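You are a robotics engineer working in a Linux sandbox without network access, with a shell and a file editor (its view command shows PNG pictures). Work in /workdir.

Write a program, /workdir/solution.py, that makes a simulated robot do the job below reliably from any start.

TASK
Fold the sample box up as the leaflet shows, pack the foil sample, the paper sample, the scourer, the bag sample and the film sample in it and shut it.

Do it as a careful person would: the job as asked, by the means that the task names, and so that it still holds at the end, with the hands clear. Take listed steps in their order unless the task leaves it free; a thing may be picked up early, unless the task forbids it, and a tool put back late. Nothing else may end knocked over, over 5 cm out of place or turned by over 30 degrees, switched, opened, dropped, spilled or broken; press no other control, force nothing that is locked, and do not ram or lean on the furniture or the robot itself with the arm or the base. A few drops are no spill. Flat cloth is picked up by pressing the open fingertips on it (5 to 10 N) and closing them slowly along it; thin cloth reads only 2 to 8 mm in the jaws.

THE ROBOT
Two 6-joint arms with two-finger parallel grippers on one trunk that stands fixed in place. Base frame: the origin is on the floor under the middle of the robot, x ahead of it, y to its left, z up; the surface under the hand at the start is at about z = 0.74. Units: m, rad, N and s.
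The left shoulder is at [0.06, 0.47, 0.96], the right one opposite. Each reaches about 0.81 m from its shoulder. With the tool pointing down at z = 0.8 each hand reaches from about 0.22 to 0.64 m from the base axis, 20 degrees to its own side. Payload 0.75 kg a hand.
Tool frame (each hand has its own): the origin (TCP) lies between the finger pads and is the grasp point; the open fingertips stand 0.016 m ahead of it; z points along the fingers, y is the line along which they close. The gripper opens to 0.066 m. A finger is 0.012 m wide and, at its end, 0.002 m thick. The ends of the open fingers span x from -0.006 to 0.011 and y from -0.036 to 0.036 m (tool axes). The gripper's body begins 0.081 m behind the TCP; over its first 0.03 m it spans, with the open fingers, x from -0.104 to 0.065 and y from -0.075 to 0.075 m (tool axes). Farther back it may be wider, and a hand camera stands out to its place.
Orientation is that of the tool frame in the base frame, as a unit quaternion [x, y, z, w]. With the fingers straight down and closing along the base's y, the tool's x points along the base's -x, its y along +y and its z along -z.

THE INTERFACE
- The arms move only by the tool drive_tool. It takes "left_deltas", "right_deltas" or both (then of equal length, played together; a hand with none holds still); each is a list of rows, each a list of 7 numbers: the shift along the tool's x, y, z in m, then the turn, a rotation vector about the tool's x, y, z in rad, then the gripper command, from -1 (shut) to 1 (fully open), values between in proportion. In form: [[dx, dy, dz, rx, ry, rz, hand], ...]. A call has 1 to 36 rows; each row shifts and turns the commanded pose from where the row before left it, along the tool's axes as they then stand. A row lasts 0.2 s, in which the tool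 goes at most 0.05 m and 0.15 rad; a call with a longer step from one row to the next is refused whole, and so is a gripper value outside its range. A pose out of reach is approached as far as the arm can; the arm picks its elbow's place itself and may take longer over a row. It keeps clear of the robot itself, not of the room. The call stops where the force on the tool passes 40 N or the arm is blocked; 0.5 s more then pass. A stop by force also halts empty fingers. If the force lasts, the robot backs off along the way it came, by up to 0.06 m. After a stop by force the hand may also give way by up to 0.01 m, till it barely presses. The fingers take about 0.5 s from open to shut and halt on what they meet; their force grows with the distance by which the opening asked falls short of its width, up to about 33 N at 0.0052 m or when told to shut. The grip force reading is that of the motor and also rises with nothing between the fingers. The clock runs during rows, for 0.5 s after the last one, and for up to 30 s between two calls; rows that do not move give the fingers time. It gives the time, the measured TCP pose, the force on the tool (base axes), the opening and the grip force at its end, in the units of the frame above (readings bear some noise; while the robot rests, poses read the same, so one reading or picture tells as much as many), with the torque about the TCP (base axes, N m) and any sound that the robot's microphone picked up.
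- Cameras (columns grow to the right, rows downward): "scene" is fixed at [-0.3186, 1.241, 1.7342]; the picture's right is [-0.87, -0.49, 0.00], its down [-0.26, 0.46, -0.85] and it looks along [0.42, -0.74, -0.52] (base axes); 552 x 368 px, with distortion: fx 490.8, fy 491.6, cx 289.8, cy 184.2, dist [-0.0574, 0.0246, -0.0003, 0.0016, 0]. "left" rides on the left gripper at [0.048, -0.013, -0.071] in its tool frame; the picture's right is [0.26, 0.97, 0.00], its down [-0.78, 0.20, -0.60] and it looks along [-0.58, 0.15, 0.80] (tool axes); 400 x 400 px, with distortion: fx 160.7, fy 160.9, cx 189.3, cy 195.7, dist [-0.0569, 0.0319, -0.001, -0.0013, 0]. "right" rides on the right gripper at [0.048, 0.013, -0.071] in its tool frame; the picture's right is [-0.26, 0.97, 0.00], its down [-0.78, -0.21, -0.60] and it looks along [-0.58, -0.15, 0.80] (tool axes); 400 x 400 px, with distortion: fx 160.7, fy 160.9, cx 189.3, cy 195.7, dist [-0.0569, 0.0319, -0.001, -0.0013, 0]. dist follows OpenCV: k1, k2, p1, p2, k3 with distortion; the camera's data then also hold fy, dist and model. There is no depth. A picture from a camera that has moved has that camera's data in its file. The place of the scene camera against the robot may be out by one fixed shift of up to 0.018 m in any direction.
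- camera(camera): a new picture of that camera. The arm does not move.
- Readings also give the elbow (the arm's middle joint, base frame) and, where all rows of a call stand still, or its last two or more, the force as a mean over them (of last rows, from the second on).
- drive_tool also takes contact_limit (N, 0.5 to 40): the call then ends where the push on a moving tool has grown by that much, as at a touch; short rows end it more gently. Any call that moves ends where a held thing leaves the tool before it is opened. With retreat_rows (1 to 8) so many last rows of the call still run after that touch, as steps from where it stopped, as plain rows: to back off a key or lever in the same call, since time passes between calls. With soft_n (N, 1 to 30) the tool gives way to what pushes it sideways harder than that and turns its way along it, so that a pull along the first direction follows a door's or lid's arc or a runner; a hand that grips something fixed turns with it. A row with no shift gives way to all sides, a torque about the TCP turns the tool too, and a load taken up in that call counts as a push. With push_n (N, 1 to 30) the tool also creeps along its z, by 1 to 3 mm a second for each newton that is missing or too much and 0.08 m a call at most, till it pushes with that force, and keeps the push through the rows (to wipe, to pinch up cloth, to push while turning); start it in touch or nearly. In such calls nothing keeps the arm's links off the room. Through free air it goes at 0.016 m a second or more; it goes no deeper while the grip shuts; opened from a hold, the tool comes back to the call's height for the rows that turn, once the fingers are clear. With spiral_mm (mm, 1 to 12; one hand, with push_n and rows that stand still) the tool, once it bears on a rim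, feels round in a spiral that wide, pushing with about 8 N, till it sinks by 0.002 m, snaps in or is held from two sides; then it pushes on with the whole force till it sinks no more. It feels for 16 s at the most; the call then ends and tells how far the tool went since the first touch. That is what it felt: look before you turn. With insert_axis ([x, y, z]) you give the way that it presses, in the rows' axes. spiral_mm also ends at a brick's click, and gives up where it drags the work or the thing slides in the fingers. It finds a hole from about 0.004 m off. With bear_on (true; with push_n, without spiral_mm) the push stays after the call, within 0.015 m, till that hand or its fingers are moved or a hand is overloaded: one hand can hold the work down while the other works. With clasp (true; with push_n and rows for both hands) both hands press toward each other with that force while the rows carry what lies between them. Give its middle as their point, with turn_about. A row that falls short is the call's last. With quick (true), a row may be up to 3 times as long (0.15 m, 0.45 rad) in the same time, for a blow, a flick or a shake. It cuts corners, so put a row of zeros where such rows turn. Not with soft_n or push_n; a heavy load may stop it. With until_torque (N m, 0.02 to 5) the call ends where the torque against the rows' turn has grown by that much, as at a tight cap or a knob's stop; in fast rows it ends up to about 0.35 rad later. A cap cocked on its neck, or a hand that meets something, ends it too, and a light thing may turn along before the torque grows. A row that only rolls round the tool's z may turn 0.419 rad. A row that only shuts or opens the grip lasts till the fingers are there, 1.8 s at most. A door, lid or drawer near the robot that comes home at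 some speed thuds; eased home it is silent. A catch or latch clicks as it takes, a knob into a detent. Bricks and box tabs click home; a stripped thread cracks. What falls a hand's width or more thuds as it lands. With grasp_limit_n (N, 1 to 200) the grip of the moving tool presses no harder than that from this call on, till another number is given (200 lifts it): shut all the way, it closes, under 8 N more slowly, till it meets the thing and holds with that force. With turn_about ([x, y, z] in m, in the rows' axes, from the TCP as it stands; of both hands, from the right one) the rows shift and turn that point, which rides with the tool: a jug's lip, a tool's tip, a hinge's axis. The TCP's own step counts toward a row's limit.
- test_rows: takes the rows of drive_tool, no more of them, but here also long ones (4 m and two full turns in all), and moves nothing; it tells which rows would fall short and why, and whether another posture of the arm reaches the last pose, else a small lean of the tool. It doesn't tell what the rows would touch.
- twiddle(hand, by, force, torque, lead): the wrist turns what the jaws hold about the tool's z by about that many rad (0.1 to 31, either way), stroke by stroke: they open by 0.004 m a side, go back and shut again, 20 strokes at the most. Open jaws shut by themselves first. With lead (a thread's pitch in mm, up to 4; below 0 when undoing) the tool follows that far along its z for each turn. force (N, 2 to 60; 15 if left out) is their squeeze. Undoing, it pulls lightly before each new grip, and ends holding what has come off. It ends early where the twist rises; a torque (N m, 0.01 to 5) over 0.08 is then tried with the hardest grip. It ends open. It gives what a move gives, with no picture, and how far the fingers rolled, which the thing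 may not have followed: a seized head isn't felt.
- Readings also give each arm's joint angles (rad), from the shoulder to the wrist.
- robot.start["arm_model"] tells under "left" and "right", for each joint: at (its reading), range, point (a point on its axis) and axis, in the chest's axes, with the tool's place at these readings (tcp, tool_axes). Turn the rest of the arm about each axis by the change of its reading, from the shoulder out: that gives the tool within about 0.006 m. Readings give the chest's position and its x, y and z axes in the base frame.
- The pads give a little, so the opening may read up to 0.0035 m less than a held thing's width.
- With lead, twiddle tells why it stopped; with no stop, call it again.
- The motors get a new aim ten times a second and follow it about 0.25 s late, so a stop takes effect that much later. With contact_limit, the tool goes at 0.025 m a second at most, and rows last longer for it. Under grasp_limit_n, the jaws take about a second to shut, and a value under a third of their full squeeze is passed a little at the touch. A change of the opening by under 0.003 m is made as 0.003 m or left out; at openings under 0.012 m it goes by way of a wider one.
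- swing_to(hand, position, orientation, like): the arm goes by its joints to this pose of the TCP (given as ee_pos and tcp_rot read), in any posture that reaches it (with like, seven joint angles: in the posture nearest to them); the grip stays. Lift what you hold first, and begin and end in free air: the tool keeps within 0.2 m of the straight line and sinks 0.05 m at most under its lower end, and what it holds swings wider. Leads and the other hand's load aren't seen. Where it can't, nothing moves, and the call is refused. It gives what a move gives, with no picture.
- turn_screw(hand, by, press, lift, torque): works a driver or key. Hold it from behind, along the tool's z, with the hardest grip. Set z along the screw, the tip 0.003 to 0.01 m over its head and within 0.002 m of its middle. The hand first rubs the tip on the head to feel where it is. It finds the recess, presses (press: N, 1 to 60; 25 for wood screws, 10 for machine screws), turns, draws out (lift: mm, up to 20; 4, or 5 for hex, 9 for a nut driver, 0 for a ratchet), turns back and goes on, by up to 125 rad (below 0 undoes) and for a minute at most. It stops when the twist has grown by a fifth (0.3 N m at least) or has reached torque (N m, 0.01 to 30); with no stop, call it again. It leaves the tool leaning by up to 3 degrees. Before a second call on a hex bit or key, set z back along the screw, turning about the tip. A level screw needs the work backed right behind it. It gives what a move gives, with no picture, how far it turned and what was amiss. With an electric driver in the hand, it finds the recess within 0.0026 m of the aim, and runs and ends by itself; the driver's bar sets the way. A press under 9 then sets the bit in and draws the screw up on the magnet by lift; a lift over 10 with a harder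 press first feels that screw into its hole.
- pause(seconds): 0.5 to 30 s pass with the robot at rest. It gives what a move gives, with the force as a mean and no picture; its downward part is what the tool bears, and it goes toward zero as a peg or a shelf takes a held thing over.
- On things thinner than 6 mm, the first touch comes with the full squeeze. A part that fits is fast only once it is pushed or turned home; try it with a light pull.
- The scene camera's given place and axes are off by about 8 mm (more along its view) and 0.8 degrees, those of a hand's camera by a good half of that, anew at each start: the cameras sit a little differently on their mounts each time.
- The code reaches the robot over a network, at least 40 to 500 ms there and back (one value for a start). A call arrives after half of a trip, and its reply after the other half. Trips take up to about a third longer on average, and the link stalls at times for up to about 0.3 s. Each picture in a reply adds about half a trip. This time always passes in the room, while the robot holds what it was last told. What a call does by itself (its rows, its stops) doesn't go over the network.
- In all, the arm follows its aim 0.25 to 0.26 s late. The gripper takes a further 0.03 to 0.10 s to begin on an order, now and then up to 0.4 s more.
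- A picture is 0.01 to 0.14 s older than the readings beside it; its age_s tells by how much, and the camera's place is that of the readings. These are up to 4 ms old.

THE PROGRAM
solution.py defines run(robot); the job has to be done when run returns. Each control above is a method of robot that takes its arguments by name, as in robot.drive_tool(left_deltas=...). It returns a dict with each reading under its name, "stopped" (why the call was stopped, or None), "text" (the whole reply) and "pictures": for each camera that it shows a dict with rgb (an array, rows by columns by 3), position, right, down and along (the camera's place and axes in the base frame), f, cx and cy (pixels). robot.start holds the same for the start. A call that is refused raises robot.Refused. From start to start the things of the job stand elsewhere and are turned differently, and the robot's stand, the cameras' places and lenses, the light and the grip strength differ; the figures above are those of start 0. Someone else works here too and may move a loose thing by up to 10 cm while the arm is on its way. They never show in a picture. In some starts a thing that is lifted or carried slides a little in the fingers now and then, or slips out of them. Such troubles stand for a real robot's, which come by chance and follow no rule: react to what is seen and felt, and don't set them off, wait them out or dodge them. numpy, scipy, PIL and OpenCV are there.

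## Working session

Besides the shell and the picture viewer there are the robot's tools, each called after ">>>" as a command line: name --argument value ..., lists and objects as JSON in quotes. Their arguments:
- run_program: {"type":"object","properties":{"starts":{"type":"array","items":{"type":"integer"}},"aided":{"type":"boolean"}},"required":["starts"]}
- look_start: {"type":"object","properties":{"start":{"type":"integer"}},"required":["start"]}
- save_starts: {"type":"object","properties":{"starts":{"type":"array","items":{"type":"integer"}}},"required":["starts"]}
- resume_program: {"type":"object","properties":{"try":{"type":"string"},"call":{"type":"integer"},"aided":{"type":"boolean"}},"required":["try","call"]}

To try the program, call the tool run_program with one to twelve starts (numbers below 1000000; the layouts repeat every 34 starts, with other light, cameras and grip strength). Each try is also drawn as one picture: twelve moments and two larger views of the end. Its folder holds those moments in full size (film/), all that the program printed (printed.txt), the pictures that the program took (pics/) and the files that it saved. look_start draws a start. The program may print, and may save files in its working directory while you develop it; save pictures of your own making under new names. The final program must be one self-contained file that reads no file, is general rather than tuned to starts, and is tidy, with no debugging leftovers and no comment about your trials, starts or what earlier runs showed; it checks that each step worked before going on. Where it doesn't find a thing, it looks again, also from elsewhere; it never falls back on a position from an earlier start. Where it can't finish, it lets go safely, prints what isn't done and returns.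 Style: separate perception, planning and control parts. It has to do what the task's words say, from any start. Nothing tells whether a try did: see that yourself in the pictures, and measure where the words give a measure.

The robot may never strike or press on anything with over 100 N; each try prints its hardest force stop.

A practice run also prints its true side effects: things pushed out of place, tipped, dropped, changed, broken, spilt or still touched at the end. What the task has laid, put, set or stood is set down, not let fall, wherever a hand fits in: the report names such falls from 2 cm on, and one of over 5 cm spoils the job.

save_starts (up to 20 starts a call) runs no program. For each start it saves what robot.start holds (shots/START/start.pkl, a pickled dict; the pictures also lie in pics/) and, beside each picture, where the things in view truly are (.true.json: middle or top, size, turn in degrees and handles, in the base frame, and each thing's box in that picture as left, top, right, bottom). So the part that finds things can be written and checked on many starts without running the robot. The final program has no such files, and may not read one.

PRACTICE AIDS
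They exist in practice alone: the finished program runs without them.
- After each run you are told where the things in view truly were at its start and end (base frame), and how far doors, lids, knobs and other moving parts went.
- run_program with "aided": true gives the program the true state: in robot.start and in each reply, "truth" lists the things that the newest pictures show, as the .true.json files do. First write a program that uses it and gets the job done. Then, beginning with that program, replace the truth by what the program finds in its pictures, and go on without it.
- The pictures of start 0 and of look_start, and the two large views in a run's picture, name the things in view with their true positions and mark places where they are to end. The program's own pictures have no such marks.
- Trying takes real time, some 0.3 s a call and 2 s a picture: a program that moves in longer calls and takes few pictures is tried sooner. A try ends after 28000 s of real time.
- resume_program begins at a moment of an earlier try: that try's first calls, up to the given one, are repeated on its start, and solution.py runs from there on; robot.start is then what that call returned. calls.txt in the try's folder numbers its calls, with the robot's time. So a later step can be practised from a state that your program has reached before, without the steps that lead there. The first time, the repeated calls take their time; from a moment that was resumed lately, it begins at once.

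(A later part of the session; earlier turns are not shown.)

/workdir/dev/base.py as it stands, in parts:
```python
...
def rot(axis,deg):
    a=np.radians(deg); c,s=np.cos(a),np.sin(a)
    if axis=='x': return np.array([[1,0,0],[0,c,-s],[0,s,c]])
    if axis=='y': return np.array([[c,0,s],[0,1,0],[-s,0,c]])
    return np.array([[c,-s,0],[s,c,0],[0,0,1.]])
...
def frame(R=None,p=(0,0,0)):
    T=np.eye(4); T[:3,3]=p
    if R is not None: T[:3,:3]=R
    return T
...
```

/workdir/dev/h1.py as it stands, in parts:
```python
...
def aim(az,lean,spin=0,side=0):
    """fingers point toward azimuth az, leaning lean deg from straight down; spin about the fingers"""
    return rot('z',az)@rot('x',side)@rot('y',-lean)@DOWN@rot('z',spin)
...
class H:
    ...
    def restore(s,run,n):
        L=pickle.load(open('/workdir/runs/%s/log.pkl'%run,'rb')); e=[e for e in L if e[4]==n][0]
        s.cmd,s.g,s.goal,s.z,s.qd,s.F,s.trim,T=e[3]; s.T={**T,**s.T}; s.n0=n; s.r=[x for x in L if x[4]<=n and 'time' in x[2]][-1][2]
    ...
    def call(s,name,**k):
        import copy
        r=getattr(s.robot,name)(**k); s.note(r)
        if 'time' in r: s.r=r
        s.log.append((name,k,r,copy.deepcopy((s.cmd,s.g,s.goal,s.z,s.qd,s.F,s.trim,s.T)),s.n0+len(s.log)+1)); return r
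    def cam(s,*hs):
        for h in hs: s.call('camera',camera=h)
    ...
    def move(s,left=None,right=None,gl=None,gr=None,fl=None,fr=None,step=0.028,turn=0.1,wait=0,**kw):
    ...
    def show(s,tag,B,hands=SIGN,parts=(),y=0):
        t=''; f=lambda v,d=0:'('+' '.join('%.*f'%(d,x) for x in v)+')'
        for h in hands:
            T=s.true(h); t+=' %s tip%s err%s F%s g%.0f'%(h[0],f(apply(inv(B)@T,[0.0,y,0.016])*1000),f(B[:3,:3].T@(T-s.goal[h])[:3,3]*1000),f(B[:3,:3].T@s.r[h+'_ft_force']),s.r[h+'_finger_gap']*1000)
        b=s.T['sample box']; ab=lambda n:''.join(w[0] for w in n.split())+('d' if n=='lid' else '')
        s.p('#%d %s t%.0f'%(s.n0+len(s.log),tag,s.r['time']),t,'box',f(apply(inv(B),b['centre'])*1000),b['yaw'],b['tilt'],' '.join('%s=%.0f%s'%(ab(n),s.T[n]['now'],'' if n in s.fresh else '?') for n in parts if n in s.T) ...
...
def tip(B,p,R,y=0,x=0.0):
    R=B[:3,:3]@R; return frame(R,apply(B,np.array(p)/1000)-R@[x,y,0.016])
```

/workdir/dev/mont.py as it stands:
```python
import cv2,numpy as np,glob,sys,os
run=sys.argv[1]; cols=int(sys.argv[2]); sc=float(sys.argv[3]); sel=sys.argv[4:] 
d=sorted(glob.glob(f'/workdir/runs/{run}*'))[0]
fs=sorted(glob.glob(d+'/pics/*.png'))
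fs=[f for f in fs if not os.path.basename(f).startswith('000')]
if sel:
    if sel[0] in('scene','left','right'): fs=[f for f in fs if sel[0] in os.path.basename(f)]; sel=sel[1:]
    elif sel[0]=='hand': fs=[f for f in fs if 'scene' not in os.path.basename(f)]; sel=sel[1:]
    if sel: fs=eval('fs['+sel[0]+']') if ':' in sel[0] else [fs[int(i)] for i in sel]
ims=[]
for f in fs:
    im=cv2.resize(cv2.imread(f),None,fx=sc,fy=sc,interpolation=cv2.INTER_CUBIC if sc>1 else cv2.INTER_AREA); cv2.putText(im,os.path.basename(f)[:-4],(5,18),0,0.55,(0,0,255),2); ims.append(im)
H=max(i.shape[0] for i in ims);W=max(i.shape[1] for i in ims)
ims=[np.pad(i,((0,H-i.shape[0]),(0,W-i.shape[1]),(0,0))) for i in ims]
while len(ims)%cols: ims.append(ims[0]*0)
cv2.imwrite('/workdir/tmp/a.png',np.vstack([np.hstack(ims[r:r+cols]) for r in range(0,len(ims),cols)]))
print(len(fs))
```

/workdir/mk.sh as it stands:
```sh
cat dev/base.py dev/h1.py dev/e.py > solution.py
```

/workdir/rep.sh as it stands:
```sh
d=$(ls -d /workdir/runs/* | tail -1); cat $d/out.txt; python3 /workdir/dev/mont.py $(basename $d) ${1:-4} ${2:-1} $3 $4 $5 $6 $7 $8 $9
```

```bash
cd /workdir; sh rep.sh 5 0.8 -5:
```

```text
#45 arc t65  l tip(34 173 46) err(8 11 3) F(1 10 -4) g66 box (4 -7 1) 179.0 0 fw=0 wt=16 iw=35
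#46 arc t66  l tip(27 156 52) err(2 1 4) F(-1 1 -6) g66 box (4 -7 1) 179.0 0 fw=0 wt=1 iw=17
#47 arc t68  l tip(26 148 54) err(1 -0 2) F(-4 3 -6) g66 box (4 -7 1) 179.0 0 fw=0 wt=1 iw=17
#48 back t70  l tip(24 214 61) err(-0 -1 1) F(14 -4 -10) g66 box (4 -7 1) 179.0 0 fw=-0 wt=1 iw=17
#49 rest t74  l tip(23 215 61) err(-2 0 1) F(12 -4 -10) g66 box (4 -7 1) 179.0 0 fw=-0 wt=1 iw=17
#54 push t80  l tip(24 194 7) err(-1 9 -3) F(-20 14 8) g0 box (4 -7 1) 179.0 0 fw=-0 wt=0 iw=15
#55 push t81  l tip(26 190 16) err(2 14 -4) F(-9 16 -5) g0 box (5 -8 1) 178.0 0 fw=-0 wt=3 iw=23
#56 push t83  l tip(30 172 37) err(5 12 7) F(-11 16 4) g0 box (6 -9 1) 178.0 0 fw=-0 wt=10 iw=44
#57 push t85  l tip(28 149 37) err(3 4 2) F(-13 11 7) g0 box (6 -9 1) 178.0 0 fw=-0 wt=14 iw=68
#58 push t86  l tip(28 137 35) err(3 7 -0) F(-14 14 5) g0 box (6 -9 1) 178.0 0 fw=3 wt=14 iw=82
#59 back t88  l tip(23 200 33) err(-2 -0 -2) F(15 -6 -10) g0 box (6 -9 1) 178.0 0 fw=1 wt=4 iw=40
#60 rest t99  l tip(22 201 35) err(-3 1 -0) F(8 -3 -6) g0 box (6 -9 1) 178.0 0 fw=1 wt=4 iw=40
#65 push t107  l tip(28 153 36) err(3 3 1) F(-14 11 7) g0 box (8 -7 1) 177.0 0 fw=-0 wt=9 iw=70
#66 push t109  l tip(27 136 33) err(2 6 -2) F(-15 14 6) g0 box (8 -7 1) 177.0 0 fw=1 wt=12 iw=89
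#67 push t110  l tip(26 121 33) err(1 6 -2) F(-16 14 5) g0 box (8 -8 1) 177.0 0 fw=7 wt=12 iw=112
#68 push t112  l tip(28 106 30) err(3 6 0) F(-14 14 6) g0 box (8 -8 1) 177.0 0 fw=6 wt=12 iw=133
#69 push t114  l tip(25 86 26) err(0 1 1) F(-13 9 5) g0 box (8 -8 1) 177.0 0 fw=-0 wt=3 iw=110
#70 back t116  l tip(25 200 60) err(-0 0 -0) F(16 -7 -8) g0 box (8 -8 1) 177.0 0 fw=-0 wt=2 iw=58
#71 rest t127  l tip(23 202 61) err(-2 2 1) F(11 -4 -5) g0 box (8 -8 1) 177.0 0 fw=-0 wt=2 iw=58
5
```

```bash
cd /workdir; cat > dev/e.py <<'E'
def exp(s):
    s.restore('010_start8',71)
    B=frame(rot('z',1),[.435,.021,.74]); P=('front wall','wall top','inner wall')
    R=aim(-90,25,-90); Y=0; x=25
    def back():
        s.move(left=tip(B,[x,190,65],R,Y),step=0.02); s.show('back',B,[],P,Y)
    s.cam('left')
    for k in range(2):
        s.move(left=[tip(B,[x,180,35],R,Y),tip(B,[x,125,35],R,Y),tip(B,[x,108,30],R,Y)],step=0.01); s.show('push',B,['left'],P,Y)
        if k: s.call('pause',seconds=30); s.show('held',B,['left'],P,Y)
        back()
    s.move(left=[tip(B,[x,180,35],R,Y),tip(B,[x,125,35],R,Y),tip(B,[x,110,30],R,Y)],step=0.01); s.show('push',B,['left'],P,Y)
    for y,z in ((106,22),(104,14),(104,8),(104,2)):
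        s.move(left=tip(B,[x,y,z],R,Y),step=0.005); s.show('push',B,['left'],P,Y)
    s.move(left=tip(B,[x,110,30],R,Y),step=0.01); back()
    s.move(left=[tip(B,[x,180,35],R,Y),tip(B,[x,125,35],R,Y),tip(B,[x,110,30],R,Y),tip(B,[x,104,8],R,Y)],step=0.01); s.show('push',B,['left'],P,Y)
    s.move(left=tip(B,[x,104,5],R,Y),fl=[0,0,-15]); s.call('pause',seconds=20); s.show('held',B,['left'],P,Y)
    s.move(left=tip(B,[x,110,30],R,Y),step=0.01,fl=[0,0,0]); back()
    s.call('pause',seconds=30); s.show('rest',B,[],P,Y); s.cam('left')
E
sh mk.sh
```

```text
(no output)
```

>>> resume_program --try "runs/010_start8" --call 71 --aided true

```text
start 8: the program ran to its end; ended at 242 s after 20 calls; force stops 0; side effects: trial box is still touched; picture: runs/011_start8/film.png
truly, at the start (base frame, m): sample box middle [0.435, 0.021, 0.741], turned -179.0 degrees; foil sample middle [0.352, 0.297, 0.751], turned -5.0 degrees; sample box inside top [0.435, 0.019, 0.743], turned -179.0 degrees; paper sample middle [0.37, 0.386, 0.751], turned -163.0 degrees; scourer middle [0.618, -0.522, 0.751], turned 153.0 degrees; bag sample middle [0.338, -0.469, 0.753], turned 20.0 degrees; film sample middle [0.549, -0.414, 0.753], turned 32.0 degrees; sample box lid flap middle [0.439, -0.315, 0.741], turned to 0.0 degrees (shut 90.0, open 0.0); sample box lid middle [0.437, -0.208, 0.741], turned to 0.0 degrees (shut 90.0, open 0.0); sample box left lid wing middle [0.563, -0.21, 0.741], turned to 0.0 degrees (shut 90.0, open 0.0); sample box right lid wing middle [0.311, -0.213, 0.741], turned to 0.0 degrees (shut 90.0, open 0.0); sample box right side middle [0.298, 0.019, 0.741], turned to 0.0 degrees (shut 90.0, open 0.0); sample box right front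 ear middle [0.297, 0.134, 0.741], turned to -0.0 degrees (shut 90.0, open 0.0); sample box back wall middle [0.436, -0.096, 0.741], turned to -0.0 degrees (shut 90.0, open 0.0); sample box front wall middle [0.433, 0.137, 0.741], turned to -0.0 degrees (shut 90.0, open 0.0); sample box right back ear middle [0.3, -0.096, 0.741], turned to 0.0 degrees (shut 90.0, open 0.0)
truly, at the end (base frame, m): sample box middle [0.443, 0.012, 0.741], turned 177.0 degrees; foil sample middle [0.352, 0.297, 0.751], turned -5.0 degrees; sample box inside top [0.443, 0.01, 0.743], turned 177.0 degrees; paper sample middle [0.37, 0.386, 0.751], turned -163.0 degrees; scourer middle [0.618, -0.522, 0.751], turned 153.0 degrees; bag sample middle [0.338, -0.469, 0.753], turned 20.0 degrees; film sample middle [0.549, -0.414, 0.753], turned 32.0 degrees; sample box back wall middle [0.438, -0.105, 0.741], turned to 0.0 degrees (shut 90.0, open 0.0); sample box inner wall middle [0.45, 0.155, 0.769], turned to 92.8 degrees (shut 90.0, open 0.0); sample box wall top middle [0.451, 0.159, 0.742], turned to 12.2 degrees (shut 90.0, open 0.0); sample box front wall middle [0.449, 0.128, 0.742], turned to 0.1 degrees (shut 90.0, open 0.0); sample box right back ear middle [0.302, -0.097, 0.742], turned to 0.0 degrees (shut 90.0, open 0.0); sample box right side middle [0.307, 0.018, 0.742], turned to 0.0 degrees (shut 90.0, open 0.0); sample box left back ear middle [0.574, -0.11, 0.742], turned to 0.0 degrees (shut 90.0, open 0.0); sample box left side middle [0.58, 0.005, 0.742], turned to 0.0 degrees (shut 90.0, open 0.0); sample box lid middle [0.433, -0.216, 0.741], turned to -0.0 degrees (shut 90.0, open 0.0)
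truly, parts that move: sample box lid flap turns from 90 (shut) to 0 (open) degrees: 0 at the start, 0 to 0 on the way, 0 at the end; sample box lid turns from 90 (shut) to 0 (open) degrees: 0 at the start, 0 to 0 on the way, -0 at the end; sample box left lid wing turns from 90 (shut) to 0 (open) degrees: 0 at the start, 0 to 0 on the way, 0 at the end; sample box right lid wing turns from 90 (shut) to 0 (open) degrees: 0 at the start, 0 to 0 on the way, 0 at the end; sample box right side turns from 90 (shut) to 0 (open) degrees: 0 at the start, 0 to 0 on the way, 0 at the end; sample box right front ear turns from 90 (shut) to 0 (open) degrees: -0 at the start, -0 to -0 on the way, 0 at the end; sample box back wall turns from 90 (shut) to 0 (open) degrees: -0 at the start, -0 to -0 on the way, 0 at the end; sample box front wall turns from 90 (shut) to 0 (open) degrees: -0 at the start, -0 to 6.6 on the way, 0.1 at the end
```

```bash
cd /workdir; sh rep.sh 5 0.8 -5:
```

```text
#73 push t131  l tip(25 113 30) err(-0 5 0) F(-13 13 6) g0 box (8 -8 1) 177.0 0 fw=4 wt=9 iw=129
#74 back t133  box (8 -8 1) 177.0 0 fw=1 wt=4 iw=72
#75 push t136  l tip(26 112 29) err(1 4 -1) F(-13 13 6) g0 box (8 -8 1) 177.0 0 fw=3 wt=9 iw=130
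#76 held t167  l tip(28 109 29) err(3 1 -1) F(-2 4 4) g0 box (8 -9 1) 177.0 0 fw=3 wt=9 iw=133
#77 back t169  box (8 -9 1) 177.0 0 fw=0 wt=4 iw=74
#78 push t172  l tip(26 114 29) err(1 4 -1) F(-16 12 5) g0 box (8 -9 1) 177.0 0 fw=3 wt=9 iw=127
#79 push t174  l tip(27 109 23) err(2 3 1) F(-12 11 7) g0 box (8 -9 1) 177.0 0 fw=1 wt=9 iw=139
#80 push t175  l tip(27 106 17) err(2 2 3) F(-14 11 8) g0 box (8 -9 1) 177.0 0 fw=-0 wt=10 iw=150
#81 push t176  l tip(27 105 12) err(2 1 4) F(-14 11 11) g0 box (8 -9 1) 177.0 0 fw=-0 wt=12 iw=155
#82 push t178  l tip(27 103 9) err(2 -1 7) F(-14 11 13) g0 box (8 -9 1) 177.0 0 fw=-0 wt=20 iw=155
#84 back t181  box (8 -9 1) 177.0 0 fw=-0 wt=6 iw=88
#85 push t185  l tip(25 105 11) err(-0 1 3) F(-15 12 10) g0 box (8 -9 1) 177.0 0 fw=-0 wt=14 iw=155
#87 held t207  l tip(24 107 5) err(-1 2 0) F(-0 -2 20) g0 box (8 -9 1) 177.0 0 fw=-0 wt=25 iw=155
#89 back t211  box (8 -9 1) 177.0 0 fw=0 wt=12 iw=93
#90 rest t241  box (8 -9 1) 177.0 0 fw=0 wt=12 iw=93
2
```

```bash
cd /workdir && ls && ls dev runs tmp | head -100 && cat dev/base.py dev/h1.py
```

```text
dev
mk.sh
pics
rep.sh
runs
shots
solution.py
start0
tmp
dev:
base.py
bundle.py
bundle2.py
e.py
flat.py
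h1.py
lib0.py
mont.py
rect.py
tmpl.py

runs:
003_start8
004_start8
005_start5
005_start8
006_start8
007_start5
007_start8
008_start8
009_start8
010_start8
011_start8

tmp:
a.png
cal5.pkl
cal8.pkl
geo.py
left.png
m0.png
m1.png
m2.png
right.png
scene.png
t.py
import numpy as np, cv2, pickle, time
from scipy.spatial.transform import Rotation as Rot
from scipy.ndimage import map_coordinates
np.set_printoptions(precision=3,suppress=True,linewidth=200)
TABLE=0.74
def rot(axis,deg):
    a=np.radians(deg); c,s=np.cos(a),np.sin(a)
    if axis=='x': return np.array([[1,0,0],[0,c,-s],[0,s,c]])
    if axis=='y': return np.array([[c,0,s],[0,1,0],[-s,0,c]])
    return np.array([[c,-s,0],[s,c,0],[0,0,1.]])
def expm(w): return cv2.Rodrigues(np.asarray(w,float))[0]
def logm(R): return Rot.from_matrix(R).as_rotvec()
def frame(R=None,p=(0,0,0)):
    T=np.eye(4); T[:3,3]=p
    if R is not None: T[:3,:3]=R
    return T
def inv(T): return frame(T[:3,:3].T,-T[:3,:3].T@T[:3,3])
def apply(T,P): return np.asarray(P)@T[:3,:3].T+T[:3,3]
DOWN=np.diag([-1.,1,-1])
SIGN={'left':-1,'right':1}
SHOULDER={'left':np.array([0.06,0.47,0.96]),'right':np.array([0.06,-0.47,0.96])}
UPPER=np.array([0.05955,0,0.3]); FORE=0.3; HAND=0.1998
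LIM=np.array([[-3.054,3.054],[-1.815,1.2217],[0.035,3.106],[-3.054,3.054],[-1.8326,2.199],[-3.054,3.054]])
def _ry(a): c,s=np.cos(a),np.sin(a); return np.array([[c,0,s],[0,1,0],[-s,0,c]])
def _rz(a): c,s=np.cos(a),np.sin(a); return np.array([[c,-s,0],[s,c,0],[0,0,1.]])
def chain(h,q):
    s=SIGN[h]; R1=_rz(s*q[0]); p0=SHOULDER[h]
    p1=p0+R1@_ry(q[1])@UPPER; R3=R1@_ry(q[1]+q[2]); p2=p1+FORE*R3[:,2]
    R4=R3@_rz(s*q[3]); R=R4@_ry(q[4])@_rz(s*q[5])
    axes=np.array([s*R1[:,2],R1[:,1],R1[:,1],s*R3[:,2],R4[:,1],s*R[:,2]])
    return frame(R,p2+HAND*R[:,2]),np.array([p0,p0,p1,p2,p2,p2]),axes
def fk(h,q): return chain(h,q)[0]
def jac(h,q):
    T,P,A=chain(h,q); return np.vstack([np.cross(A,T[:3,3]-P).T,A.T])
def ik(h,T,near=None):
    s=SIGN[h]; w=T[:3,3]-HAND*T[:3,2]-SHOULDER[h]; d=np.linalg.norm(w); u=np.linalg.norm(UPPER)
    if d>u+FORE-1e-4: return None
    az=np.arctan2(w[1],w[0]); off=np.arctan2(UPPER[0],UPPER[2])
    bend=np.arccos(np.clip((d*d-u*u-FORE**2)/(2*u*FORE),-1,1))
    a1=np.arctan2(np.hypot(w[0],w[1]),w[2])-np.arctan2(FORE*np.sin(bend),u+FORE*np.cos(bend))
    M=(_rz(az)@_ry(a1+bend)).T@T[:3,:3]
    sols=[]
    for k in (1,-1):
        q=np.array([s*az,a1-off,bend+off,s*np.arctan2(k*M[1,2],k*M[0,2]),k*np.arccos(np.clip(M[2,2],-1,1)),s*np.arctan2(k*M[2,1],-k*M[2,0])])
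        sols.append(q)
    if near is None: return sols[0]
    return min(sols,key=lambda q:np.abs(q-near).max())
def margin(q): return -1 if q is None else min((q-LIM[:,0]).min(),(LIM[:,1]-q).min())
def pose(r,h): return frame(Rot.from_quat(r[h+'_tcp_rot']).as_matrix(),r[h+'_ee_pos'])
def joints(r,h): return np.delete(np.array(r[h+'_joint angles']),2)
def rows_to(T0,T1,g,n):
    R=T0[:3,:3]; w=logm(R.T@T1[:3,:3])/n; d=(T1[:3,3]-T0[:3,3])/n; out=[]
    for i in range(n):
        out.append([float(v) for v in np.r_[R.T@d,w,g]]); R=R@expm(w)
    return out
def nrows(T0,T1,step=0.04,turn=0.13):
    return int(max(1,np.ceil(np.linalg.norm(T1[:3,3]-T0[:3,3])/step),np.ceil(np.linalg.norm(logm(T0[:3,:3].T@T1[:3,:3]))/turn)))
def cam_frame(c):
    R=np.array([c['right'],c['down'],c['along']],float).T; U,_,V=np.linalg.svd(R); return frame(U@V,c['position'])
def project(c,q):
    z=np.maximum(q[...,2],1e-3); x=np.clip(q[...,0]/z,-2,2);y=np.clip(q[...,1]/z,-2,2)
    k1,k2,p1,p2,k3=c['dist']; r2=x*x+y*y; s=1+k1*r2+k2*r2*r2+k3*r2**3
    return np.stack([c['f']*(x*s+2*p1*x*y+p2*(r2+2*x*x))+c['cx'],c['fy']*(y*s+p1*(r2+2*y*y)+2*p2*x*y)+c['cy']],-1)
CAL8={'left':np.r_[np.radians([0.8,-0.1,0,-3.5,1.6,-4.9,.1,0,0]),.0055,-.0031,-.003,np.radians([.4,-.1,-.2]),.0047,-.0059,-.0014],
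 'right':np.r_[np.radians([1.2,0,-.6,-4,-2.3,-3.4,.7,0,0]),.0027,-.0001,.0023,np.radians([-.4,.3,.1]),-.0104,.0017,-.0002]}
def mount(h):
    s=-SIGN[h]; return cam_frame(dict(right=[.2563*s,.9666,0],down=[-.7763,.2052*s,-.596],along=[-.576,.1528*s,.803],position=[.0477,-.0126*s,-.0712]))
def aim(az,lean,spin=0,side=0):
    """fingers point toward azimuth az, leaning lean deg from straight down; spin about the fingers"""
    return rot('z',az)@rot('x',side)@rot('y',-lean)@DOWN@rot('z',spin)
KP=np.array([50,265,227,10,37,10.])
def grav(h,q):
    T,P,A=chain(h,q)
    pts=[(0.5*(P[1]+P[2]),0.8,1),(0.5*(P[2]+P[3]),0.9,2),(P[3]+0.07*T[:3,2],0.8,4)]
    return np.array([sum(np.cross(p-P[j],[0,0,-9.8*m])@A[j] for p,m,k in pts if k>=j or k==4) for j in range(6)])
def lead(h,q,z):
    G=grav(h,q)
    bias=np.array([0,-5.5-2.4*G[1],-4.7,-20*G[3],-1.2-12*G[4],0]); fr=np.array([2.8,7.5+1.6*G[1],7.5,2.8,4.4,2.8])
    return (bias+z*fr)/1000
def interp(T0,T1,t): return frame(T0[:3,:3]@expm(t*logm(T0[:3,:3].T@T1[:3,:3])),T0[:3,3]*(1-t)+T1[:3,3]*t)
class H:
    def __init__(s,robot,cal=CAL8):
        s.robot=robot; s.r=robot.start; s.cal=cal; s.cmd={h:pose(s.r,h) for h in SIGN}; s.g={h:1 if s.r[h+'_finger_gap']>0.06 else -1 for h in SIGN}; s.log=[]; s.T={}; s.note(s.r); s.out=open('out.txt','w'); s.goal={h:s.true(h) for h in SIGN}
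        s.z={h:np.zeros(6) for h in SIGN}; s.qd={h:s.q(h) for h in SIGN}; s.F={h:np.zeros(3) for h in SIGN}; s.trim={h:np.zeros(6) for h in SIGN}; s.n0=0
    def restore(s,run,n):
        L=pickle.load(open('/workdir/runs/%s/log.pkl'%run,'rb')); e=[e for e in L if e[4]==n][0]
        s.cmd,s.g,s.goal,s.z,s.qd,s.F,s.trim,T=e[3]; s.T={**T,**s.T}; s.n0=n; s.r=[x for x in L if x[4]<=n and 'time' in x[2]][-1][2]
    def p(s,*a): print(*a,file=s.out,flush=True)
    def note(s,r):
        for t in r.get('truth',[]): s.T[t['name'].replace('sample box ','')]=t
        s.fresh=[t['name'].replace('sample box ','') for t in r.get('truth',[])]
    def base(s,h):
        x=s.cal[h]; S=frame(p=SHOULDER[h]); return S@frame(expm(x[12:15]),x[15:18])@inv(S)
    def q(s,h): return joints(s.r,h)
    def true(s,h): return s.base(h)@fk(h,s.q(h)+s.cal[h][:6])
    def motor(s,h,T,near):
        q=ik(h,inv(s.base(h))@T,near)
        if q is None or margin(q-s.cal[h][:6])<0.01: raise Exception('unreachable %s %s %s'%(h,T[:3,3],q))
        return q-s.cal[h][:6]
    def call(s,name,**k):
        import copy
        r=getattr(s.robot,name)(**k); s.note(r)
        if 'time' in r: s.r=r
        s.log.append((name,k,r,copy.deepcopy((s.cmd,s.g,s.goal,s.z,s.qd,s.F,s.trim,s.T)),s.n0+len(s.log)+1)); return r
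    def cam(s,*hs):
        for h in hs: s.call('camera',camera=h)
    def swing(s,h,T,like=None):
        q=s.motor(h,T,like); C=fk(h,q); s.z[h]=np.sign(q-s.q(h)); s.cmd[h]=C; s.goal[h]=T; s.qd[h]=q; s.F[h]=np.zeros(3); s.trim[h]=np.zeros(6)
        return s.call('swing_to',hand=h,position=C[:3,3].tolist(),orientation=Rot.from_matrix(C[:3,:3]).as_quat().tolist(),like=np.insert(q,2,0).tolist())
    def move(s,left=None,right=None,gl=None,gr=None,fl=None,fr=None,step=0.028,turn=0.1,wait=0,**kw):
        W={h:(w if isinstance(w,list) else [w]) for h,w in (('left',left),('right',right)) if w is not None}
        for h,g,f in (('left',gl,fl),('right',gr,fr)):
            if g is not None: s.g[h]=g
            if f is not None: s.F[h]=np.array(f,float)
            if (g is not None or f is not None) and h not in W: W[h]=[s.goal[h]]
        path={h:[] for h in W}
        for i in range(max(len(w) for w in W.values())):
            C={h:W[h][min(i,len(W[h])-1)] for h in W}; n=max(nrows(s.goal[h],C[h],step,turn) for h in W)
            for h in W: path[h]+=[interp(s.goal[h],C[h],(k+1)/n) for k in range(n)]; s.goal[h]=C[h]
        cs={h:[] for h in W}
        for h in W:
            for k,T in enumerate(path[h]):
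                q=s.motor(h,T,s.qd[h]); s.z[h]=np.clip(s.z[h]+(q-s.qd[h])/0.0015,-1,1)
                for qq in ([s.qd[h],q] if k==0 else [q]):
                    cs[h].append(fk(h,qq+lead(h,qq,s.z[h])+s.trim[h]+jac(h,qq)[:3].T@s.F[h]/KP))
                s.qd[h]=q
        rows={h:[] for h in W}
        for k in range(len(cs[list(W)[0]])):
            n=max(nrows(s.cmd[h],cs[h][k],0.048,0.145) for h in W)
            for h in W: rows[h]+=rows_to(s.cmd[h],cs[h][k],s.g[h],n); s.cmd[h]=cs[h][k]
        for h in W: rows[h]+=[[0]*6+[s.g[h]]]*wait
        N=len(rows[list(W)[0]])
        for i in range(0,N,36):
            r=s.call('drive_tool',**{h+'_deltas':rows[h][i:i+36] for h in W},**kw)
            if r['stopped'] or 'out of reach' in r['text']:
                s.p('STOP',r['stopped'],[l for l in r['text'].split('\n') if 'reach' in l])
                for h in W: s.cmd[h]=pose(r,h); s.qd[h]=s.q(h); s.goal[h]=s.true(h)
                break
        return r
    def settle(s,*hs,tol=0.0012,n=3):
        for i in range(n):
            bad=[h for h in hs if np.linalg.norm((s.true(h)-s.goal[h])[:3,3])>tol]
            if not bad: break
            for h in bad: s.trim[h]+=0.8*(s.qd[h]-s.q(h)); s.qd[h]=s.q(h)
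            s.move(**{h:s.goal[h] for h in bad})
    def box(s):
        b=s.T['sample box']; return frame(rot('z',(b['yaw']+360)%360-180),[*b['centre'][:2],TABLE])
    def show(s,tag,B,hands=SIGN,parts=(),y=0):
        t=''; f=lambda v,d=0:'('+' '.join('%.*f'%(d,x) for x in v)+')'
        for h in hands:
            T=s.true(h); t+=' %s tip%s err%s F%s g%.0f'%(h[0],f(apply(inv(B)@T,[0.0,y,0.016])*1000),f(B[:3,:3].T@(T-s.goal[h])[:3,3]*1000),f(B[:3,:3].T@s.r[h+'_ft_force']),s.r[h+'_finger_gap']*1000)
        b=s.T['sample box']; ab=lambda n:''.join(w[0] for w in n.split())+('d' if n=='lid' else '')
        s.p('#%d %s t%.0f'%(s.n0+len(s.log),tag,s.r['time']),t,'box',f(apply(inv(B),b['centre'])*1000),b['yaw'],b['tilt'],' '.join('%s=%.0f%s'%(ab(n),s.T[n]['now'],'' if n in s.fresh else '?') for n in parts if n in s.T),*[l for l in s.r['text'].split('\n') if 'sound' in l or 'heard' in l])
def run(robot):
    s=H(robot)
    try: exp(s)
    finally: pickle.dump(s.log,open('log.pkl','wb'))
def tip(B,p,R,y=0,x=0.0):
    R=B[:3,:3]@R; return frame(R,apply(B,np.array(p)/1000)-R@[x,y,0.016])
```

```bash
cd /workdir && cat dev/e.py mk.sh rep.sh dev/mont.py dev/flat.py dev/bundle2.py
```

```text
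def exp(s):
    s.restore('010_start8',71)
    B=frame(rot('z',1),[.435,.021,.74]); P=('front wall','wall top','inner wall')
    R=aim(-90,25,-90); Y=0; x=25
    def back():
        s.move(left=tip(B,[x,190,65],R,Y),step=0.02); s.show('back',B,[],P,Y)
    s.cam('left')
    for k in range(2):
        s.move(left=[tip(B,[x,180,35],R,Y),tip(B,[x,125,35],R,Y),tip(B,[x,108,30],R,Y)],step=0.01); s.show('push',B,['left'],P,Y)
        if k: s.call('pause',seconds=30); s.show('held',B,['left'],P,Y)
        back()
    s.move(left=[tip(B,[x,180,35],R,Y),tip(B,[x,125,35],R,Y),tip(B,[x,110,30],R,Y)],step=0.01); s.show('push',B,['left'],P,Y)
    for y,z in ((106,22),(104,14),(104,8),(104,2)):
        s.move(left=tip(B,[x,y,z],R,Y),step=0.005); s.show('push',B,['left'],P,Y)
    s.move(left=tip(B,[x,110,30],R,Y),step=0.01); back()
    s.move(left=[tip(B,[x,180,35],R,Y),tip(B,[x,125,35],R,Y),tip(B,[x,110,30],R,Y),tip(B,[x,104,8],R,Y)],step=0.01); s.show('push',B,['left'],P,Y)
    s.move(left=tip(B,[x,104,5],R,Y),fl=[0,0,-15]); s.call('pause',seconds=20); s.show('held',B,['left'],P,Y)
    s.move(left=tip(B,[x,110,30],R,Y),step=0.01,fl=[0,0,0]); back()
    s.call('pause',seconds=30); s.show('rest',B,[],P,Y); s.cam('left')
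cat dev/base.py dev/h1.py dev/e.py > solution.py
d=$(ls -d /workdir/runs/* | tail -1); cat $d/out.txt; python3 /workdir/dev/mont.py $(basename $d) ${1:-4} ${2:-1} $3 $4 $5 $6 $7 $8 $9
import cv2,numpy as np,glob,sys,os
run=sys.argv[1]; cols=int(sys.argv[2]); sc=float(sys.argv[3]); sel=sys.argv[4:] 
d=sorted(glob.glob(f'/workdir/runs/{run}*'))[0]
fs=sorted(glob.glob(d+'/pics/*.png'))
fs=[f for f in fs if not os.path.basename(f).startswith('000')]
if sel:
    if sel[0] in('scene','left','right'): fs=[f for f in fs if sel[0] in os.path.basename(f)]; sel=sel[1:]
    elif sel[0]=='hand': fs=[f for f in fs if 'scene' not in os.path.basename(f)]; sel=sel[1:]
    if sel: fs=eval('fs['+sel[0]+']') if ':' in sel[0] else [fs[int(i)] for i in sel]
ims=[]
for f in fs:
    im=cv2.resize(cv2.imread(f),None,fx=sc,fy=sc,interpolation=cv2.INTER_CUBIC if sc>1 else cv2.INTER_AREA); cv2.putText(im,os.path.basename(f)[:-4],(5,18),0,0.55,(0,0,255),2); ims.append(im)
H=max(i.shape[0] for i in ims);W=max(i.shape[1] for i in ims)
ims=[np.pad(i,((0,H-i.shape[0]),(0,W-i.shape[1]),(0,0))) for i in ims]
while len(ims)%cols: ims.append(ims[0]*0)
cv2.imwrite('/workdir/tmp/a.png',np.vstack([np.hstack(ims[r:r+cols]) for r in range(0,len(ims),cols)]))
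print(len(fs))
import sys; sys.path.insert(0,'/workdir/dev')
from base import *
import json,glob
def load(f):
    c=json.load(open(f[:-4]+'.json')); c['rgb']=cv2.imread(f)[:,:,::-1].copy(); return c
HALF=np.array([(43,204),(46,207),(72,207),(75,204),(105,204),(107,145),(153,145),(163,126),(164,86),(164,-86),(163,-126),(153,-145),(111,-145),(105,-150),(120,-155),(133,-168),(145,-187),(152,-203),(152,-290),(104,-310),(101,-316),(88,-363)],float)
def outline(half=HALF): return np.vstack([half,half[::-1]*[-1,1]])/1000
def samples(poly,ds=0.006):
    P=[];N=[];I=[]
    for i,(a,b) in enumerate(zip(poly,np.roll(poly,-1,0))):
        L=np.linalg.norm(b-a); n=int(L/ds); 
        for k in range(n):
            P.append(a+(b-a)*(k+.5)/n); d=(b-a)/L; N.append([-d[1],d[0]]); I.append((i,(k+.5)/n))
    return np.array(P),np.array(N),np.array(I)
def feats(rgb):
    f=cv2.GaussianBlur(rgb.astype(np.float32),(0,0),0.7); s=f.sum(2)+15
    return (f[...,0]-f[...,1])/s, s/3
def fit(c,C,poly=None,ranges=(30,20,12,8,5,4,3,3),z=0.0025):
    """C: camera in box frame"""
    P,N,I=samples(outline() if poly is None else poly); P=np.c_[P,0*P[:,0]+z]; N=np.c_[N,0*N[:,0]]
    a,lum=feats(c['rgb']); C0=C.copy()
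    for rg in ranges:
        Ci=inv(C); q=apply(Ci,P); uv=project(c,q); t=project(c,apply(Ci,P+0.001*np.c_[N[:,1],-N[:,0],0*N[:,0]]))-uv
        n=np.c_[-t[:,1],t[:,0]]; n/=np.linalg.norm(n,axis=1)[:,None]+1e-9
        n*=np.sign(((project(c,apply(Ci,P+0.001*N))-uv)*n).sum(1))[:,None]
        s=np.arange(-rg-3,rg+3.1,0.5); xy=uv[:,None]+s[None,:,None]*n[:,None]
        A=map_coordinates(a,[xy[...,1],xy[...,0]],order=1,cval=np.nan); L=map_coordinates(lum,[xy[...,1],xy[...,0]],order=1,cval=0)
        A[L<55]=np.nan
        inn=A[:,:-12];out=A[:,12:]; g=A[:,4:-8]-A[:,8:-4]
        g=np.where((inn>0.03)&(out<-0.01)&np.isfinite(g),g,0)
        sc=g*np.exp(-0.5*(s[6:-6]/rg/1.5)**2)
        k=sc.argmax(1); ok=(sc.max(1)>0.02)&(q[:,2]>0.03)&(k>0)&(k<sc.shape[1]-1)
        i=np.where(ok)[0]; k=k[i]
        w=np.stack([g[i,np.clip(k+j,0,g.shape[1]-1)] for j in range(-2,3)],1); d=s[6:-6][k]+0.5*(w*np.arange(-2,3)).sum(1)/w.sum(1)
        if len(i)<12: return C0,None
        tgt=uv[i]+d[:,None]*n[i]
        for it in range(4):
            res=lambda C:((project(c,apply(inv(C),P[i]))-tgt)*n[i]).sum(1)
            r0=res(C); J=np.stack([(res(C@frame(expm(e[:3]),e[3:]))-r0)/1e-4 for e in np.eye(6)*1e-4],1)
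            W=1/(1+(r0/max(0.7,rg/4))**2)/max(1,rg/3)**2
            D=inv(C0)@C; x=np.r_[logm(D[:3,:3]),D[:3,3]]; pr=np.diag(1/np.array([.1,.1,.1,.015,.015,.015])**2)*(4 if rg>5 else 0.2)
            H=J.T@(J*W[:,None]); e=-np.linalg.solve(H+pr,J.T@(W*r0)+pr@x); C=C@frame(expm(e[:3]),e[3:])
    r0=res(C)
    return C,dict(n=len(i),rms=np.sqrt(np.mean(np.minimum(r0**2,4))),H=H,uv=tgt,I=I[i],r=r0,P=P[i],nrm=n[i])
def draw(c,C,info=None,poly=None):
    im=cv2.resize(c['rgb'],None,fx=2,fy=2,interpolation=cv2.INTER_CUBIC); P=samples(outline() if poly is None else poly,0.002)[0]; q=apply(inv(C),np.c_[P,0*P[:,0]+.0025])
    for p in project(c,q[q[:,2]>0.02]): cv2.circle(im,(int(p[0]*2+1),int(p[1]*2+1)),1,(255,0,0),-1)
    return im[:,:,::-1]
def mount(h):
    s=-SIGN[h]; return cam_frame(dict(right=[.2563*s,.9666,0],down=[-.7763,.2052*s,-.596],along=[-.576,.1528*s,.803],position=[.0477,-.0126*s,-.0712]))
def truebox(start):
    T={}
    for c in ('scene','left','right'):
        for t in json.load(open(f'/workdir/shots/{start%34}/pics/000_{c}.true.json'))['things']: T[t['name']]=t
    b=T['sample box']; c=np.array(b['centre'][:2]); a=np.radians(b['yaw']+180)
    for n in ('sample box lid flap','sample box lid'):
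        if n in T: d=c-np.array(T[n]['centre'][:2]); a=np.arctan2(d[1],d[0])-np.pi/2; break
    return frame(rot('z',np.degrees(a)),[*c,TABLE])
if __name__=='__main__':
    for st in (8,5):
        B=truebox(st); data=[]; ims=[]
        for f in sorted(glob.glob(f'runs/005_start{st}/pics/*.png')):
            if 'scene' in f: continue
            h='left' if 'left' in f else 'right'
            c=load(f); C0=inv(B)@cam_frame(c); C,info=fit(c,C0)
            if info is None: continue
            T0=B@C0@inv(mount(h)); T=B@C@inv(mount(h)); q=ik(h,T0)
            sd=np.sqrt(np.diag(np.linalg.inv(info['H'])))
            if st==8: print(f[-13:-4],info['n'],'%.2f'%info['rms'],'dp',np.round((T-T0)[:3,3]*1000,1),'w',np.round(np.degrees(logm(T[:3,:3]@T0[:3,:3].T)),1),'dq',np.round(np.degrees(ik(h,T,q)-q),1) if q is not None and ik(h,T,q) is not None else None,'sd %.1f'%(sd[3:].max()*1000))
            data.append((h,f,c,C0,C,info)); ims.append(cv2.resize(draw(c,C),(300,300),interpolation=cv2.INTER_AREA))
        pickle.dump(data,open(f'tmp/cal{st}.pkl','wb'))
        if st==8: cv2.imwrite('tmp/a.png',np.vstack([np.hstack(ims[r*12:r*12+6]) for r in range(4) if len(ims)>=r*12+6]))
from bundle import *
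import flat
half=HALF.copy()
sets=[]
for st in (8,5):
    B=truebox(st); data=pickle.load(open(f'tmp/cal{st}.pkl','rb'))
    for h in SIGN:
        D=[]
        for hh,f,c,C0,C,info in data:
            if hh!=h: continue
            q=ik(h,B@C0@inv(mount(h)))
            if q is None or info['rms']>0.7: continue
            D.append([q,c,info,C])
        sets.append((h,B,D,np.zeros(27)))
free=list(range(18)); sig=np.r_[[.1]*6,[.01]*3,[.005]*3,[.03]*3,[.01]*3,[.02]*6,[.001]*3]
def pts(half,info,z):
    poly=outline(half); i=info['I'][:,0].astype(int); t=info['I'][:,1:]
    return np.c_[poly[i]*(1-t)+poly[(i+1)%len(poly)]*t,0*t+z]
def resid(v):
    hf=HALF+v[:HALF.size].reshape(-1,2); out=[(hf-HALF).ravel()/2,[(hf[8,0]-164.4)*10,(hf[9,0]-164.4)*10]]; k=HALF.size
    df,dcx,dcy=v[-4:-1]; bias=v[-1]
    for h,B,D,x0 in sets:
        x=np.zeros(27); x[free]=v[k:k+18]*sig[free]; out.append(v[k:k+18]); k+=18
        for q,c,info,C in D:
            Cm=inv(B)@model(h,q,x); out.append((((project(c,apply(inv(Cm),pts(hf,info,0.0025)))-info['uv'])*info['nrm']).sum(1)+bias)/2)
    return np.concatenate(out)
v=np.zeros(HALF.size+72+4)
for it in range(5):
    r=resid(v); J=np.stack([(resid(v+e*1e-3)-r)/1e-3 for e in np.eye(len(v))],1); W=1/(1+(r/0.4)**2) if it>1 else np.ones(len(r))
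    W[:HALF.size+2]=1
    v-=np.linalg.solve(J.T@(J*W[:,None])+1e-6*np.eye(len(v)),J.T@(W*r)); print(2*r.std())
print((HALF+v[:HALF.size].reshape(-1,2)).round(1).tolist(),v[-1])
k=HALF.size; hf=HALF+v[:k].reshape(-1,2)
for h,B,D,x0 in sets:
    x=np.zeros(27); x[free]=v[k:k+18]*sig[free]; k+=18; e=[];rr=[]
    for q,c,info,C in D:
        Cm=inv(B)@model(h,q,x); C2,i2=fit(c,Cm,outline(hf),(3,3)); e.append(((Cm-C2)@inv(mount(h)))[:3,3]*1000); rr.append(i2['rms'])
    print(h,np.std(e,0).round(1),np.median(np.abs(e),0).round(1),np.mean(rr).round(2),'q',np.degrees(x[:6]).round(1),'m',np.degrees(x[6:9]).round(1),(x[9:12]*1000).round(1),'b',np.degrees(x[12:15]).round(1),(x[15:18]*1000).round(1))
```

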